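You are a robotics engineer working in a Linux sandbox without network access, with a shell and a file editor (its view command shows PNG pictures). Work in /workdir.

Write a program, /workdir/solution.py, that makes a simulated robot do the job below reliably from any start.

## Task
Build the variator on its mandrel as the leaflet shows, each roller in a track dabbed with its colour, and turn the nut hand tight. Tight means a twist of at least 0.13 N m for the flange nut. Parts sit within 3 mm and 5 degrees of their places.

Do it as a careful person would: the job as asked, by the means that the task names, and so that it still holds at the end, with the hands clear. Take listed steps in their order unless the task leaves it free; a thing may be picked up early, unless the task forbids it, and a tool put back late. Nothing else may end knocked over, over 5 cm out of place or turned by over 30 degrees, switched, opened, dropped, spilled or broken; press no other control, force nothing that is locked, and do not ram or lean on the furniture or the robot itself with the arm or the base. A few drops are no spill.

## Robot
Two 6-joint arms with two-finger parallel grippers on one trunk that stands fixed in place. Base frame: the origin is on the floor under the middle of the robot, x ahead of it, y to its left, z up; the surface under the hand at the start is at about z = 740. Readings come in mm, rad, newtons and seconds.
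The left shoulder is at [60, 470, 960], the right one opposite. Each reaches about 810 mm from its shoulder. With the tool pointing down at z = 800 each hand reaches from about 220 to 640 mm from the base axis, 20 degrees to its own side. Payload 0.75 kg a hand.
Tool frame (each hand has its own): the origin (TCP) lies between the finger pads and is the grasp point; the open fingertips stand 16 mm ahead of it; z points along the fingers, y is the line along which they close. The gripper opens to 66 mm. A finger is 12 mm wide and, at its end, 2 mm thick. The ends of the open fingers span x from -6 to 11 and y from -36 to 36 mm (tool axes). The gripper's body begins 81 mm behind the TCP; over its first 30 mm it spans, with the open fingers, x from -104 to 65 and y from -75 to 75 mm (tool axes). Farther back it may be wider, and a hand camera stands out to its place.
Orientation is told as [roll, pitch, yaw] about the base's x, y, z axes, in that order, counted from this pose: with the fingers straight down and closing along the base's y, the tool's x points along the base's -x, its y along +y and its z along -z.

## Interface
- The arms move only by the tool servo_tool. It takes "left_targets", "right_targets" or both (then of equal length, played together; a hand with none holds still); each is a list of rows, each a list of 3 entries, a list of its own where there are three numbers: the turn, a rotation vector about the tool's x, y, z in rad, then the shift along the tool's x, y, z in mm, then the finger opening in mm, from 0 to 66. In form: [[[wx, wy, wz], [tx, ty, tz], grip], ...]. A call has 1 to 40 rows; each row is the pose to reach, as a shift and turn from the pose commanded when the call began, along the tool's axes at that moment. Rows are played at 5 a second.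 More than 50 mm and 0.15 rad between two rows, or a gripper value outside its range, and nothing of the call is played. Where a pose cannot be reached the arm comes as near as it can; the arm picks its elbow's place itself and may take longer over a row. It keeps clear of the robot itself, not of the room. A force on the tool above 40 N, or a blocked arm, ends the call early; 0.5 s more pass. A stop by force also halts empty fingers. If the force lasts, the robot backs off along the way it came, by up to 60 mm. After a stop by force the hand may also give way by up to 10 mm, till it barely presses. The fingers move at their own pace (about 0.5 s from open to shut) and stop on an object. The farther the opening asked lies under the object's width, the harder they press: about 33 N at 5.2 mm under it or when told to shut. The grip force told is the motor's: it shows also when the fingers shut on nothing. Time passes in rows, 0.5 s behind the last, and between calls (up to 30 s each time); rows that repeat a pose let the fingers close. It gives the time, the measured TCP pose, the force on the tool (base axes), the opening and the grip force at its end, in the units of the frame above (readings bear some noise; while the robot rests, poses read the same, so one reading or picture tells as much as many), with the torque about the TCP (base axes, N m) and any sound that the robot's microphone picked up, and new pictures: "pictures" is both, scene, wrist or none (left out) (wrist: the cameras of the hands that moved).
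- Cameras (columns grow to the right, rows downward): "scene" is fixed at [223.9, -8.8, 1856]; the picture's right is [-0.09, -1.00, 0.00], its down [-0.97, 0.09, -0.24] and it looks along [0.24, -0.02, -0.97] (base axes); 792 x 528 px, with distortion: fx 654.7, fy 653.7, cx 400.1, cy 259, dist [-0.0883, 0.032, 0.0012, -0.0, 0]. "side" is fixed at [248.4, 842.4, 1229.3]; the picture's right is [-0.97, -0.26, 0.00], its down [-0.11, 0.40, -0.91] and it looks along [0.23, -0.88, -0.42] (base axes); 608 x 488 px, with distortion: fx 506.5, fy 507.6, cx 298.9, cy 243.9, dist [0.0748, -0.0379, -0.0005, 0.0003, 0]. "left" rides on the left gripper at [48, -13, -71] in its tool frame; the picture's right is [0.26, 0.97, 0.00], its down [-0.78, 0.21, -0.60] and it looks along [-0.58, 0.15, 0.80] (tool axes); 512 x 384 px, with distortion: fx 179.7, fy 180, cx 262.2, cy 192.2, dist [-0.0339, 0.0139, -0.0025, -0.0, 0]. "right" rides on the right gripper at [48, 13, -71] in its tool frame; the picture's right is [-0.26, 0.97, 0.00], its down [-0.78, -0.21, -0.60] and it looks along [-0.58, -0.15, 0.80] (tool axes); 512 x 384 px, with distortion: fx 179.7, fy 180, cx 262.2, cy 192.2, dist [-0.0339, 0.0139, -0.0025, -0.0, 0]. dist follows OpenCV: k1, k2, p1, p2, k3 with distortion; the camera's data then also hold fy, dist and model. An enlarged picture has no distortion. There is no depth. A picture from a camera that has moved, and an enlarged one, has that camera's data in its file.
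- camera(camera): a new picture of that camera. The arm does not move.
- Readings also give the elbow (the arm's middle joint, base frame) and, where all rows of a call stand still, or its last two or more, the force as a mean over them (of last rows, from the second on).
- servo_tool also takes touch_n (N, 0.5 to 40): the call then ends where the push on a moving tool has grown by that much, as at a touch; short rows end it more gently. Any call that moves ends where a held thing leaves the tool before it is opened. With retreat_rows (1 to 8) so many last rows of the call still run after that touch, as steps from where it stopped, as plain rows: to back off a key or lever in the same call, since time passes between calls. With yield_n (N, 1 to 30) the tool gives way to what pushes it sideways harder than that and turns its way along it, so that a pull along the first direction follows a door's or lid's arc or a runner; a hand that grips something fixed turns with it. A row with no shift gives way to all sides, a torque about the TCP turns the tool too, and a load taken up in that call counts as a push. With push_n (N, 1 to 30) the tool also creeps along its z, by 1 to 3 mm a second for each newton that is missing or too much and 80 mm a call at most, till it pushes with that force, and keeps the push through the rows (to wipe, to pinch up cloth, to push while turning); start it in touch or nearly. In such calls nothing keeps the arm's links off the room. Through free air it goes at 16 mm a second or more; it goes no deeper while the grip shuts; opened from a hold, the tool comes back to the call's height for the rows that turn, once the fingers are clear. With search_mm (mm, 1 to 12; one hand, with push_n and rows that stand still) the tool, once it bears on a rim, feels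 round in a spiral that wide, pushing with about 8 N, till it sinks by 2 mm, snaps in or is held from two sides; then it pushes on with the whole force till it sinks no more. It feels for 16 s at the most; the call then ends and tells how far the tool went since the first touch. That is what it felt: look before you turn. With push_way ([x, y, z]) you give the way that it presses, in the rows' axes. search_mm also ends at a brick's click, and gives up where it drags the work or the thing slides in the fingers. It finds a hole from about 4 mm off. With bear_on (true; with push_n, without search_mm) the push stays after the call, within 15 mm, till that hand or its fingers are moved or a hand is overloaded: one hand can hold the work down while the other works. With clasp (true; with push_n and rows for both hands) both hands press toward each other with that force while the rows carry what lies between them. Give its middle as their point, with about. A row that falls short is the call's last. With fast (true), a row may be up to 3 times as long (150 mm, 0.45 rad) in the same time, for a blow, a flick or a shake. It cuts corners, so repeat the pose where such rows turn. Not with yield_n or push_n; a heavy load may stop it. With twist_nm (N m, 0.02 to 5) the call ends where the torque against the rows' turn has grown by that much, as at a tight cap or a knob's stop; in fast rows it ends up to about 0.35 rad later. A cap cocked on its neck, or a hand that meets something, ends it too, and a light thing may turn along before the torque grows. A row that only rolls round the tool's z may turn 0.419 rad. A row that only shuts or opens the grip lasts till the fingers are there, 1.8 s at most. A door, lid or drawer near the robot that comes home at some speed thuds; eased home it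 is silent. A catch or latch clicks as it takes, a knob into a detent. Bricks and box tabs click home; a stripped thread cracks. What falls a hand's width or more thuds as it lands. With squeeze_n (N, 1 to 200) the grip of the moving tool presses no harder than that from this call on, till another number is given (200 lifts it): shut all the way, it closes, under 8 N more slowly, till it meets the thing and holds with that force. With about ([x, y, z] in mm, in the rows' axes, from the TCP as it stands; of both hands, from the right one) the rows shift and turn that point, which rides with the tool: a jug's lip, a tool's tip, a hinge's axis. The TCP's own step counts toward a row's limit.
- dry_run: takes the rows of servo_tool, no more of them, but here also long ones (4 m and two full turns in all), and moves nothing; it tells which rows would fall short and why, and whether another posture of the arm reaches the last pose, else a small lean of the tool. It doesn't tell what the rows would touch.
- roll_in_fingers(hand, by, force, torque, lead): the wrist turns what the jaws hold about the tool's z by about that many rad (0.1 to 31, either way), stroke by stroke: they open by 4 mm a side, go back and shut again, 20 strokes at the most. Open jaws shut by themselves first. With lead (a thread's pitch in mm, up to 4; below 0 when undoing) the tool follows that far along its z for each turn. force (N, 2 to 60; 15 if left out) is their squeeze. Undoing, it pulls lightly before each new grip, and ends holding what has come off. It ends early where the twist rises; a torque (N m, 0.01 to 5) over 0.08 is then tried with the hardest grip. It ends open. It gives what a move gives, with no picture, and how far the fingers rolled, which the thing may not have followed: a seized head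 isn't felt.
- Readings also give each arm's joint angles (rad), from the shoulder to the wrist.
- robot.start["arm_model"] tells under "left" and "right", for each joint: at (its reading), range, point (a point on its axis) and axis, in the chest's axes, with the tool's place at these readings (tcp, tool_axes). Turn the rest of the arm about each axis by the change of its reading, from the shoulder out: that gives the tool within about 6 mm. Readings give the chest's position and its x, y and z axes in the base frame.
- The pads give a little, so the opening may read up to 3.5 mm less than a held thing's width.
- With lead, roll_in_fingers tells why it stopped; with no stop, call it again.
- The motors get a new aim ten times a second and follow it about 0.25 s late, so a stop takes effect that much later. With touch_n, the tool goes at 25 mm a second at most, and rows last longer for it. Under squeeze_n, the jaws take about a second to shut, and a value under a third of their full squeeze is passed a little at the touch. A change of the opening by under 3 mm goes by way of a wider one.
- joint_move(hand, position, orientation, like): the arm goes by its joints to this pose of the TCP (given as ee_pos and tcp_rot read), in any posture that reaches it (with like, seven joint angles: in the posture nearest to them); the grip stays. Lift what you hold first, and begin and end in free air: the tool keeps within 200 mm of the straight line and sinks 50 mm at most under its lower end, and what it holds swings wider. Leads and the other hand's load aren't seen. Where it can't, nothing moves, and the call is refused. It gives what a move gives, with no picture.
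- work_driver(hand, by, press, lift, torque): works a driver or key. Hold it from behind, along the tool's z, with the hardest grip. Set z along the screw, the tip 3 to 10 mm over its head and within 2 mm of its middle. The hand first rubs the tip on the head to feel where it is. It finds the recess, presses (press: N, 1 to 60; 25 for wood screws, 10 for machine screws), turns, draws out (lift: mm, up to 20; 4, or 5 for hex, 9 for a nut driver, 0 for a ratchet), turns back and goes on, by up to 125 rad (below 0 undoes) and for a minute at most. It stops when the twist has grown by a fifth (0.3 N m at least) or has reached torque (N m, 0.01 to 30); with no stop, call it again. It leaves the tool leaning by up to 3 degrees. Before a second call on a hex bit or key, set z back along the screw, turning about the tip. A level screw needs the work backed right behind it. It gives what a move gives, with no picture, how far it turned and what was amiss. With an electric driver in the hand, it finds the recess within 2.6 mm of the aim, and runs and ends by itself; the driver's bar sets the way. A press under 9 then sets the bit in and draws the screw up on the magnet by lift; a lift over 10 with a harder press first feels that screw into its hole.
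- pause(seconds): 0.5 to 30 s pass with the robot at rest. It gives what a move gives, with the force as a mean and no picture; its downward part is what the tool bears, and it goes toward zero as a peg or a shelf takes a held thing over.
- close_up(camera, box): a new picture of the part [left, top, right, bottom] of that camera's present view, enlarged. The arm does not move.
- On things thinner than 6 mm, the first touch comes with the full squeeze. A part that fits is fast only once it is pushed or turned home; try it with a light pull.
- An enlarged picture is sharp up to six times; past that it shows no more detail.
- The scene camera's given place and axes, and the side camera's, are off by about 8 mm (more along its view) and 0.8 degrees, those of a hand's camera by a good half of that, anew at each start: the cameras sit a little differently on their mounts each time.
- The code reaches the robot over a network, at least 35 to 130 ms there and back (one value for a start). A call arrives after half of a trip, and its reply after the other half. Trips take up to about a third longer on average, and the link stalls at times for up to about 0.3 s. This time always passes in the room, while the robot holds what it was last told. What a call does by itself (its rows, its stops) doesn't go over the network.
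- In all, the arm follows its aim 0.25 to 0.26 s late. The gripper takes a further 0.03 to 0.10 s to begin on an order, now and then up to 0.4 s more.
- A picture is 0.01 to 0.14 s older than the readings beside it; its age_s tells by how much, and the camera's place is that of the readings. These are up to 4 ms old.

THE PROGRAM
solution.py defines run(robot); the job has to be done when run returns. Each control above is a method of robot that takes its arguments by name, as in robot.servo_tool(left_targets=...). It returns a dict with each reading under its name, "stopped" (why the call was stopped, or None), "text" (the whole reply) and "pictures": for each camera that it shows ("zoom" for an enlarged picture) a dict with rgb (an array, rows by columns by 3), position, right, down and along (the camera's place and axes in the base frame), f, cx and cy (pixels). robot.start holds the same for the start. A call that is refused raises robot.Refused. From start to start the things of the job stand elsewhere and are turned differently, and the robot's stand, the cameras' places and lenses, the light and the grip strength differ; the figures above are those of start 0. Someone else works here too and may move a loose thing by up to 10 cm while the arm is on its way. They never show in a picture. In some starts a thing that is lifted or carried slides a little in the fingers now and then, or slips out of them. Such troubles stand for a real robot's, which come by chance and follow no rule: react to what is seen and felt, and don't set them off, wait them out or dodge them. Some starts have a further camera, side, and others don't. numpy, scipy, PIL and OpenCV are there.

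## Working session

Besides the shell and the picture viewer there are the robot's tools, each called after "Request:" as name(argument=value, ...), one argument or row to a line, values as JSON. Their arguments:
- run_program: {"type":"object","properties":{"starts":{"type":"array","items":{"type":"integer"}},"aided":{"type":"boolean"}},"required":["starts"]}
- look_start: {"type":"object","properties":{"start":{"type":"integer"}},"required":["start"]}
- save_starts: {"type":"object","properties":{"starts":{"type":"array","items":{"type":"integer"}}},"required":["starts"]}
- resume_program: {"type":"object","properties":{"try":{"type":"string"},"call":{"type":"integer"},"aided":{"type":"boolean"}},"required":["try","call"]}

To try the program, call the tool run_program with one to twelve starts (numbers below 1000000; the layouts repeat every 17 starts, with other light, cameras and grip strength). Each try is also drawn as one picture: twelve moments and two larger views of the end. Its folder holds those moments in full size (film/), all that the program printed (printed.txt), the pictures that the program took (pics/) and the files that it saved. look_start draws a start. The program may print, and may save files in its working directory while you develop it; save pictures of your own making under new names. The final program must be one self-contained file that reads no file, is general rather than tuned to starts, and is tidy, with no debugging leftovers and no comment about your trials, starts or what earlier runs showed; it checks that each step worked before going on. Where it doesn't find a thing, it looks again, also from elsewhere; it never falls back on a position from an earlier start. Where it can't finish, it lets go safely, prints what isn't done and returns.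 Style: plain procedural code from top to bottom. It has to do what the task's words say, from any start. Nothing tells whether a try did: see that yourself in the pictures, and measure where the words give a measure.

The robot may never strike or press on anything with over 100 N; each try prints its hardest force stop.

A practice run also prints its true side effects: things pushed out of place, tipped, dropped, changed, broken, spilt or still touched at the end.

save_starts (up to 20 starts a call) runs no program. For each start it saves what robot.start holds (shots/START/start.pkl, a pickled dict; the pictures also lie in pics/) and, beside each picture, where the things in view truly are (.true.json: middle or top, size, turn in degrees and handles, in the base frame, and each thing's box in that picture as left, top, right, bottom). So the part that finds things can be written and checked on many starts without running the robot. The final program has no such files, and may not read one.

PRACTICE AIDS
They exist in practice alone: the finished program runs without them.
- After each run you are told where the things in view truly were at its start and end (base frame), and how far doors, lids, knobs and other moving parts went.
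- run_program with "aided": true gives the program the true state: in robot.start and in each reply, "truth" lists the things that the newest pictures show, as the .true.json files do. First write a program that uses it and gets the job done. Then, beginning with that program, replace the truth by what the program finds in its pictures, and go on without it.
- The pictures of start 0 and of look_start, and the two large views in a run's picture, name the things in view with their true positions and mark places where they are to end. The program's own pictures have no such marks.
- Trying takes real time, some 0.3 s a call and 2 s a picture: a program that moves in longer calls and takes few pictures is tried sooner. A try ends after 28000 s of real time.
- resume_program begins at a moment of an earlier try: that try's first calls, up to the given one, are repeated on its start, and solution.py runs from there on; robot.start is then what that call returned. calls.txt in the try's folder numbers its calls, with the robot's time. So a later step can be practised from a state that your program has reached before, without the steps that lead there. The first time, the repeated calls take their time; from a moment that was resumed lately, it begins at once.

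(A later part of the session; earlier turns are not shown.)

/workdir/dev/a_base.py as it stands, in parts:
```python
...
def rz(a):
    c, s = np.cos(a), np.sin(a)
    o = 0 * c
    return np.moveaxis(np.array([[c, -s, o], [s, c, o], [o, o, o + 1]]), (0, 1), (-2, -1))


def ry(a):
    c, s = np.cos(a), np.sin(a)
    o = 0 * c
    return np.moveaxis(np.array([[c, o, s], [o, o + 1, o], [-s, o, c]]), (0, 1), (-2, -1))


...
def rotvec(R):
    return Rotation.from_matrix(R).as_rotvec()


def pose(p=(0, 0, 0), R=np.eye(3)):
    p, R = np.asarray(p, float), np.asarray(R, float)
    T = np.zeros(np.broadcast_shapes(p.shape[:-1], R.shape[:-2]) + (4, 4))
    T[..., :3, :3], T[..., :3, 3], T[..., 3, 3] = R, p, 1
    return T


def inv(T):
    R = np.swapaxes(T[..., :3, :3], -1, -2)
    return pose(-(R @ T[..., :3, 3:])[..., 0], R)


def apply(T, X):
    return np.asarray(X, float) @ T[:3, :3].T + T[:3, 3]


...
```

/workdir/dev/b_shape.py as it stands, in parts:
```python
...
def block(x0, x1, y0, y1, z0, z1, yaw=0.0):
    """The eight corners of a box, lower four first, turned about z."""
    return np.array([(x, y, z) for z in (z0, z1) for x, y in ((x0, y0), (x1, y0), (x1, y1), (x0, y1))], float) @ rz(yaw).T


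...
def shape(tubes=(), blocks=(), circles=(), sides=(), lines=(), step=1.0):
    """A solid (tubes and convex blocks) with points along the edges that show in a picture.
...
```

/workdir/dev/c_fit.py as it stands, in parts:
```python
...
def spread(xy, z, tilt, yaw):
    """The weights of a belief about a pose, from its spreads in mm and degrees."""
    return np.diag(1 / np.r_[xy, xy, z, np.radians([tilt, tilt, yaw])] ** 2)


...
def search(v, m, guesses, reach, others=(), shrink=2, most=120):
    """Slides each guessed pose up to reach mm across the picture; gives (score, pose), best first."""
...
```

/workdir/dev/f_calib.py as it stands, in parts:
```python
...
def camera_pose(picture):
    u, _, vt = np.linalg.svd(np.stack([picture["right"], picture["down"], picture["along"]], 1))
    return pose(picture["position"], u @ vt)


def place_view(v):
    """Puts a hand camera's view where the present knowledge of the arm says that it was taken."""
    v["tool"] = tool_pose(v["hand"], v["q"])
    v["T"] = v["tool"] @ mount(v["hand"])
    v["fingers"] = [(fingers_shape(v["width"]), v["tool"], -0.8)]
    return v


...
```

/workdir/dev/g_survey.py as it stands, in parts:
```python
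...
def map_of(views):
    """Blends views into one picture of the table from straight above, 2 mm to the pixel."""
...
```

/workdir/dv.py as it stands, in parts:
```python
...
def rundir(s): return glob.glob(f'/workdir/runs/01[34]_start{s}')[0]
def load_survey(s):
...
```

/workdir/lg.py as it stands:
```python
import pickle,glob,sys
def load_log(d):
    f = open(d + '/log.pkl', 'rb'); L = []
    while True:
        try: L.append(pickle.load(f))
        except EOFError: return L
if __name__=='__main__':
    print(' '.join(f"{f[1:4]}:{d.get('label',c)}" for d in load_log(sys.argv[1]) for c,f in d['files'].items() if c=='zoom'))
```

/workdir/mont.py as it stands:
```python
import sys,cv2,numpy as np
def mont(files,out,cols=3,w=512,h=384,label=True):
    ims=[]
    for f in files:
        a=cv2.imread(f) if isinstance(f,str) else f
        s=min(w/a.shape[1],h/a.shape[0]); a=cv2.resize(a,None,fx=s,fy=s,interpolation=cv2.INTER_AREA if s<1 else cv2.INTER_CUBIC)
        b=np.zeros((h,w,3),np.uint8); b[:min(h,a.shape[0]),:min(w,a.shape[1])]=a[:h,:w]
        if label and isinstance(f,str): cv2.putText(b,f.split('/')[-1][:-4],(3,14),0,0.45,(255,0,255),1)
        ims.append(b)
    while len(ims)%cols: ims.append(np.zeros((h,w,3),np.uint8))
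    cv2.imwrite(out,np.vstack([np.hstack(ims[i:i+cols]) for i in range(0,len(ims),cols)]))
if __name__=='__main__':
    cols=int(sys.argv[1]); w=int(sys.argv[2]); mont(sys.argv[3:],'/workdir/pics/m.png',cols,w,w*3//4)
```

View /workdir/pics/m.png

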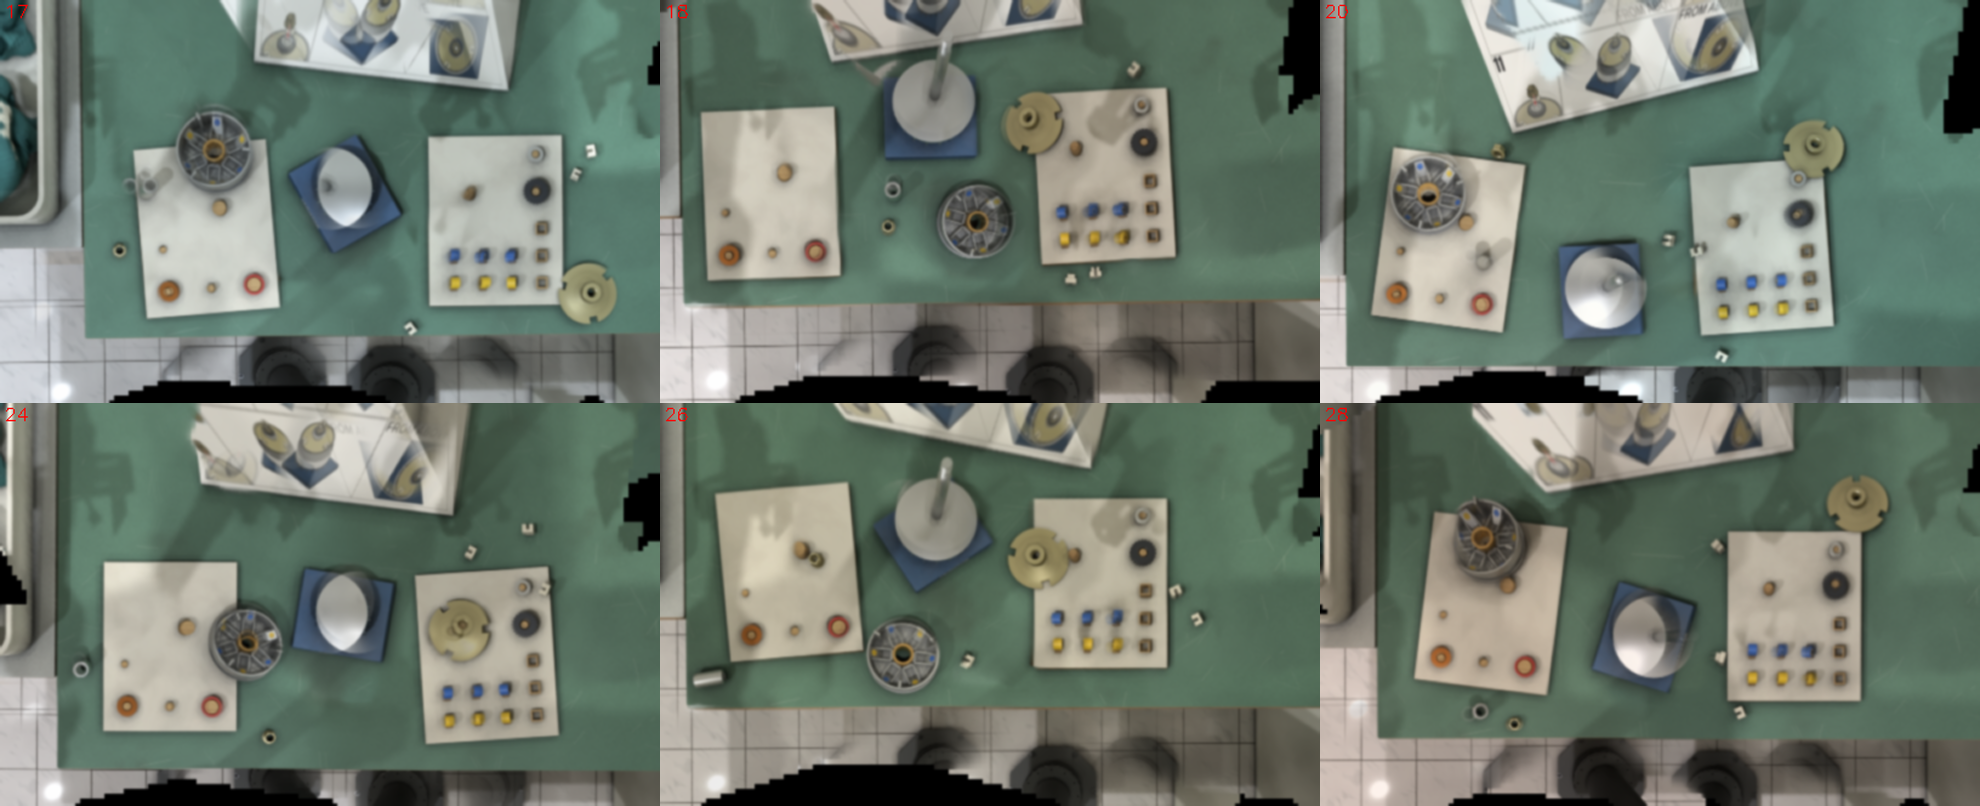

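```bash
cd /workdir; python3 lg.py runs/009_start13; echo; python3 lg.py runs/009_start11; ls runs; ls runs/002_start15/pics | head -30
```

```text
005:hand 006:hand 007:hand 008:hand 009:hand 010:hand 012:mandrel 013:face 014:ramp 015:gear 016:boss 018:mandrel 019:face 020:ramp 021:gear 022:boss 024:mandrel 026:mandrel 028:tip 030:face 032:face 034:face 036:face 038:face 040:boss 042:boss 044:ring 046:ring 048:shim 050:shim 052:nut 054:nut 056:ramp 058:ramp 060:gear 062:gear 064:washer 066:washer 068:roller 070:roller 072:slider

006:mandrel 007:face 008:ramp 009:gear 010:boss 012:mandrel 013:face 014:ramp 015:gear 016:boss 018:mandrel 020:mandrel 022:tip 024:face 026:face 028:face 030:face 032:face 034:boss 036:boss 038:ring 040:ring 042:shim 044:shim 046:ramp 048:ramp 050:gear 052:gear 054:washer
002_start15
003_start15
004_start15
006_start1
006_start15
006_start2
006_start3
007_start15
008_start11
008_start13
009_start11
009_start13
010_start11
010_start13
010_start6
010_start7
011_start11
012_start11
013_start17
013_start18
013_start19
013_start20
013_start21
013_start22
013_start23
013_start24
013_start25
014_start26
014_start27
014_start28
014_start29
014_start30
014_start31
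014_start32
014_start33
000_left.json
000_left.png
000_right.json
000_right.png
000_scene.json
000_scene.png
000_side.json
000_side.png
001_zoom.json
001_zoom.png
002_zoom.json
002_zoom.png
003_zoom.json
003_zoom.png
004_zoom.json
004_zoom.png
005_zoom.json
005_zoom.png
006_zoom.json
006_zoom.png
007_zoom.json
007_zoom.png
008_zoom.json
008_zoom.png
009_zoom.json
009_zoom.png
```

```bash
cd /workdir; r=runs/009_start13; python3 mont.py 4 480 $r/v044* $r/v046* $r/v048* $r/v050* $r/v060* $r/v062* $r/v064* $r/v066* $r/v068* $r/v070* $r/v052* $r/v054*
```

```text
(no output)
```

View /workdir/pics/m.png

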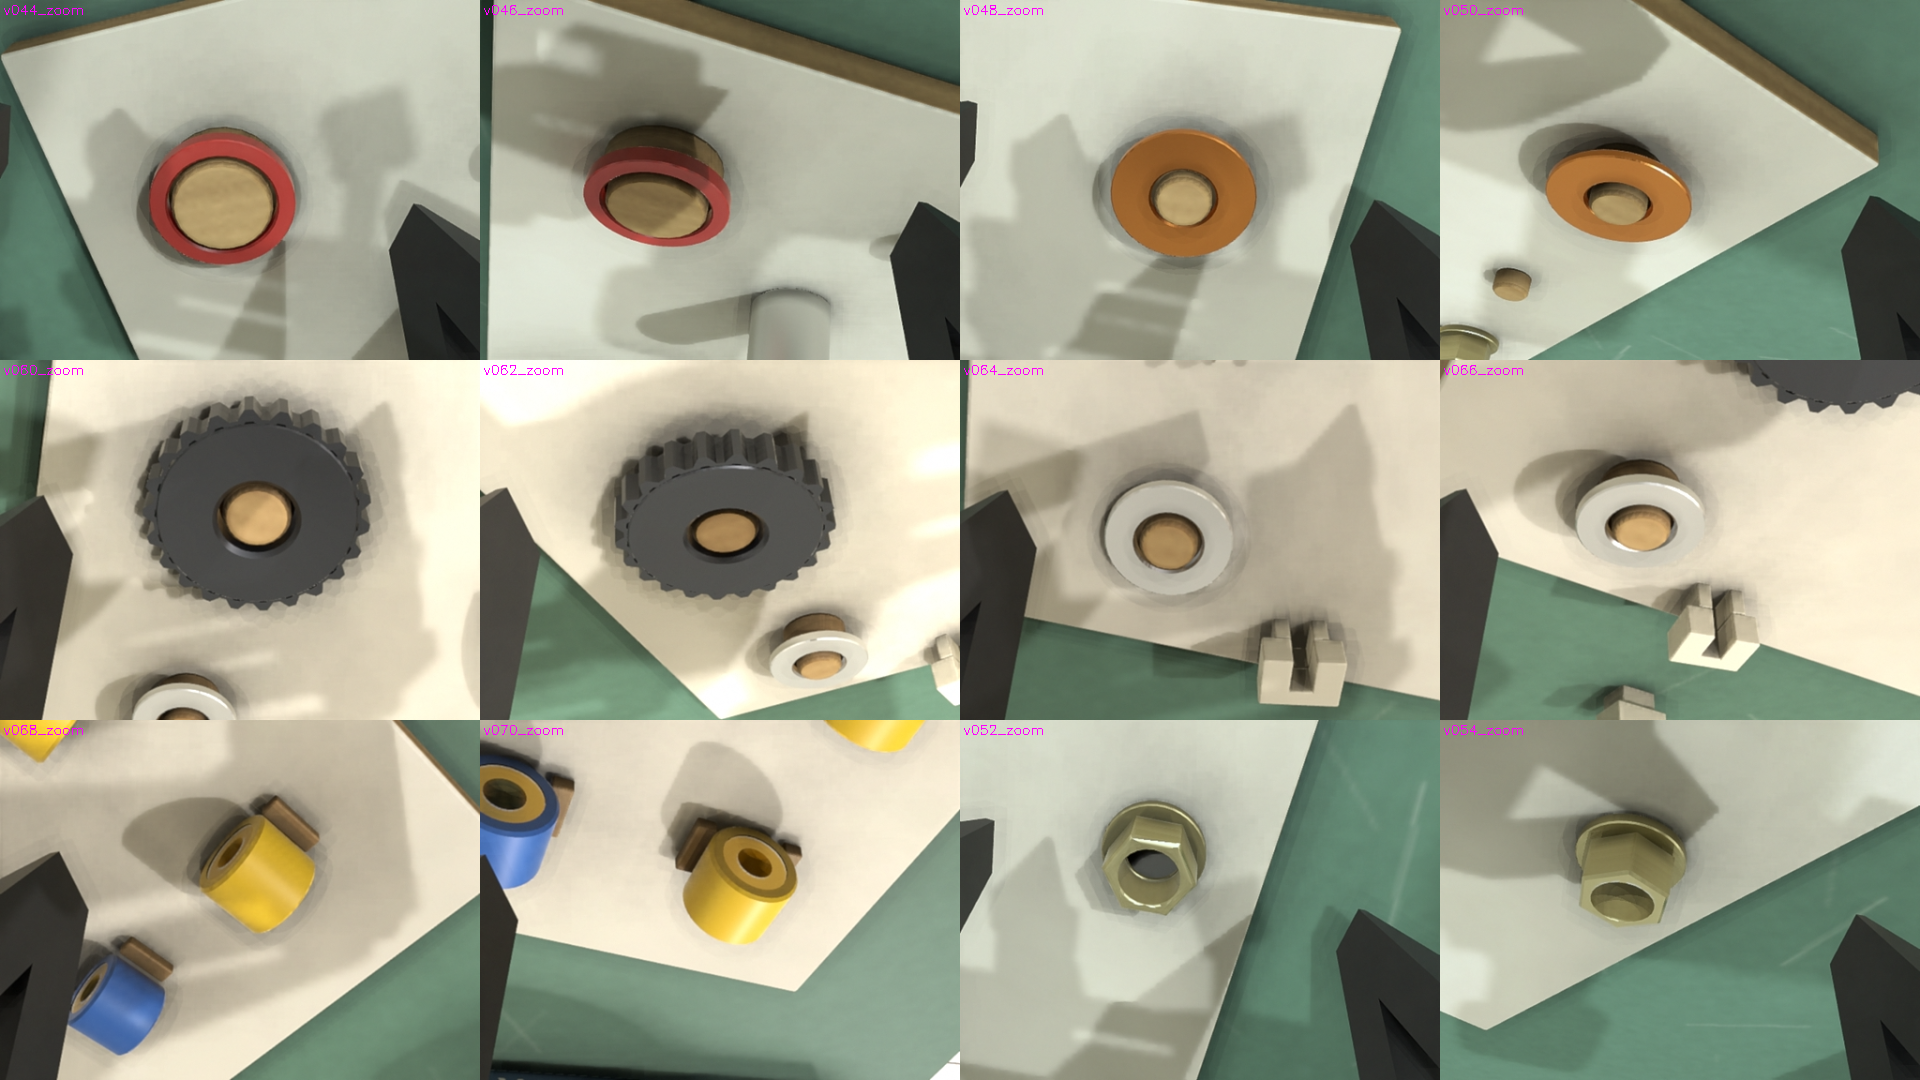

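```bash
cd /workdir; cat > s6.py <<'E'
from dv import *
OUT=pickle.load(open('boards.pkl','rb'))
for s in (17,20,24,28):
    V,truth=load_survey(s); C,T=pickle.load(open(rundir(s)+'/cal.pkl','rb')); CAL.update(C)
    S=[place_view(v) for v in V['survey']]
    for side in 'LR':
        r=[]
        for a,b in ((140,110),(139.5,109.5),(139,109),(138.5,108.5)):
            bl=block(-a,a,-b,b,0,9); B=shape(blocks=[bl],lines=bl[BLOCK_EDGES[4:8]],step=4)
            T2,sc2,n,H=fit(S,B,OUT[s,side],spread(10,3,1,5),sigmas=(3,2,1.5,1,1)); r.append((round(T2[2,3],1),round(sc2,2)))
        print(s,side,r)
    # leaflet
    m=map_of(S)
    L=shape(blocks=[block(0,1,-210,210,0,1)],lines=[((0,-210,0),(0,210,0)),((0,-210,0),(0,-210,25)),((0,210,0),(0,210,25))],step=3)
    f=search(m,L,[pose([720,80,742],rz(a)@ry(0.9)) for a in np.radians(np.arange(-20,21,2))],120,shrink=1,most=200)
    print(f[0][0],f[0][1][:3,3],np.degrees(rotvec(f[0][1][:3,:3]@ry(-0.9))))
E
python3 s6.py; r=runs/009_start13; python3 mont.py 3 600 $r/v005* $r/v006* $r/v007* $r/v008* shots/1/pics/000_side.png shots/3/pics/000_side.png shots/3/pics/000_scene.png runs/002_start15/pics/001_zoom.png shots/9/pics/000_scene.png
```

```text
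17 L [(np.float64(737.8), np.float64(0.74)), (np.float64(738.5), np.float64(0.68)), (np.float64(739.7), np.float64(0.61)), (np.float64(740.6), np.float64(0.6))]
17 R [(np.float64(737.7), np.float64(0.88)), (np.float64(738.9), np.float64(0.74)), (np.float64(740.7), np.float64(0.64)), (np.float64(742.5), np.float64(0.58))]
0.38846368 [726.   -36.04 742.  ] [-0.  0. -6.]
20 L [(np.float64(737.9), np.float64(0.88)), (np.float64(738.9), np.float64(0.9)), (np.float64(740.0), np.float64(0.78)), (np.float64(741.9), np.float64(0.69))]
20 R [(np.float64(739.7), np.float64(0.72)), (np.float64(739.4), np.float64(0.75)), (np.float64(738.8), np.float64(0.66)), (np.float64(738.3), np.float64(0.6))]
0.39201027 [683.99  70.   742.  ] [-0. -0. 14.]
24 L [(np.float64(736.8), np.float64(0.84)), (np.float64(737.7), np.float64(0.76)), (np.float64(738.2), np.float64(0.64)), (np.float64(738.6), np.float64(0.6))]
24 R [(np.float64(737.2), np.float64(0.94)), (np.float64(738.1), np.float64(0.82)), (np.float64(739.2), np.float64(0.65)), (np.float64(739.8), np.float64(0.61))]
0.33139125 [691.99  53.99 742.  ] [-0.  0. -8.]
28 L [(np.float64(736.3), np.float64(0.76)), (np.float64(737.2), np.float64(0.68)), (np.float64(738.0), np.float64(0.59)), (np.float64(738.9), np.float64(0.49))]
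28 R [(np.float64(737.4), np.float64(0.86)), (np.float64(737.0), np.float64(0.78)), (np.float64(736.2), np.float64(0.65)), (np.float64(736.1), np.float64(0.57))]
0.37091485 [738.01  17.98 742.  ] [ 0.  0. 10.]
```

View /workdir/pics/m.png

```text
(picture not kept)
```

```bash
cd /workdir
cat > s7.py <<'E'
from dv import *
OUT=pickle.load(open('boards.pkl','rb'))
P=dict(L=dict(shim=(-98,70,16.5,19),ring=(-98,-70,16.5,21),bosspeg=(-98,0,6.2,17),nutpeg=(-28,74,5,15),pulleypeg=(32,-25,11.3,18)),
       R=dict(gear=(47,-68,18.2,22),washer=(108,-68,12,19),platepeg=(44,42,6.5,22)))
R={}
for s in (17,18,21,22,25,26,28,32):
    V,truth=load_survey(s); C,T=pickle.load(open(rundir(s)+'/cal.pkl','rb')); CAL.update(C)
    S=[place_view(v) for v in V['survey']]
    for side in 'LR':
        B=OUT[s,side]; vs=[v for v in S if v['hand'][0]==side.lower()]
        for n,(x,y,r,z) in P[side].items():
            best=[]
            for rr in ([r] if 'peg' not in n else r+np.array([-1,-.5,0,.5,1])):
                m=shape(tubes=[(0,rr,-1,0)],circles=[(rr,0)],step=0.7)
                T,sc,k,H=fit(vs,m,B@pose([x,y,z]),spread(3,4,.01,.01),sigmas=(3,2,1.5,1,1)); best.append((sc,rr,*(inv(B)@T)[:3,3]))
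            R.setdefault(n,[]).append(max(best))
    for t in truth:
        if 'roller' in t['name']: R.setdefault('rollers',[]).append(apply(inv(OUT[s,'R']),t['centre']))
        if 'shim' in t['name'] or 'ring' in t['name']: R.setdefault(t['name'],[]).append(apply(inv(OUT[s,'L']),t['centre']))
for n,a in R.items():
    if n=='rollers': print(np.array(a[:12])); continue
    print(n,np.median(a,0),np.std(a,0))
E
python3 s7.py
```

```text
shim [   0.88   16.5  -100.09   70.09   18.93] [0.14 0.   0.87 0.19 0.64]
ring [  0.84  16.5  -99.74 -69.95  20.89] [0.19 0.   1.45 0.71 1.21]
bosspeg [   0.78    5.7  -100.26    0.34   21.22] [0.03 0.22 0.2  0.26 0.53]
nutpeg [  0.77   5.   -29.89  75.62  14.78] [0.16 0.33 0.21 0.49 2.46]
pulleypeg [  0.7   10.8   29.72 -24.79  23.12] [0.06 0.5  0.57 0.26 1.77]
gear [  0.37  18.2   45.88 -67.84  22.94] [0.05 0.   1.31 0.68 1.43]
washer [  0.64  12.   106.   -68.06  17.85] [0.07 0.   1.61 0.48 1.66]
platepeg [ 0.61  6.   42.06 42.09 29.11] [0.06 0.7  0.72 0.44 1.52]
copper shim [-99.51  68.98  20.6 ] [2.41 3.66 0.53]
red restrictor ring [-100.17  -70.86   21.71] [1.93 3.8  0.59]
[[-104.34   67.24   20.36]
 [ -59.34   66.84   20.3 ]
 [-104.76   19.24   20.42]
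 [ -59.76   18.84   20.36]
 [-105.18  -28.76   20.49]
 [ -60.19  -29.16   20.43]
 [-110.94   63.76   21.04]
 [ -65.9    63.33   20.7 ]
 [-111.53   15.73   21.65]
 [ -66.49   15.3    21.3 ]
 [-112.12  -32.3    22.25]
 [ -67.07  -32.73   21.9 ]]
```

```bash
cd /workdir; cat > s8.py <<'E'
from dv import *
import json
ims=[]
for f in ('shots/3/pics/000_side','shots/3/pics/000_scene','shots/1/pics/000_side','shots/9/pics/000_scene'):
    j=json.load(open(f+'.json')); im=cv2.imread(f+'.png'); im=np.clip(im.astype(float)*1.6,0,255).astype(np.uint8)
    T=camera_pose(j); K=np.array([[j['f'],0,j['cx']],[0,j.get('fy',j['f']),j['cy']],[0,0,1]]); Ti=inv(T)
    def P(X): return cv2.projectPoints(np.array(X,float),rotvec(Ti[:3,:3]),Ti[:3,3],K,np.array(j.get('dist',[0]*5),float))[0][:,0]
    for (x,z),c in (((160,880),(0,0,255)),((160,840),(0,255,255))):
        for p in P([(x,y,z) for y in range(-560,561,20)]): cv2.circle(im,tuple(p.astype(int)),1,c,-1)
    L={3:(684,70,14),1:None,9:None}[int(f.split('/')[1])]
    if L:
        for a,c in ((30,(0,0,255)),(40,(255,0,0))):
            for p in P(apply(pose([L[0],L[1],742],rz(np.radians(L[2]))@ry(np.radians(a))),[(0,y,z) for y in (-210,210) for z in range(0,331,30)])): cv2.circle(im,tuple(p.astype(int)),2,c,-1)
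    ims.append(im)
mont(ims,'pics/m.png',2,800,600)
E
python3 s8.py
```

```text
(no output)
```

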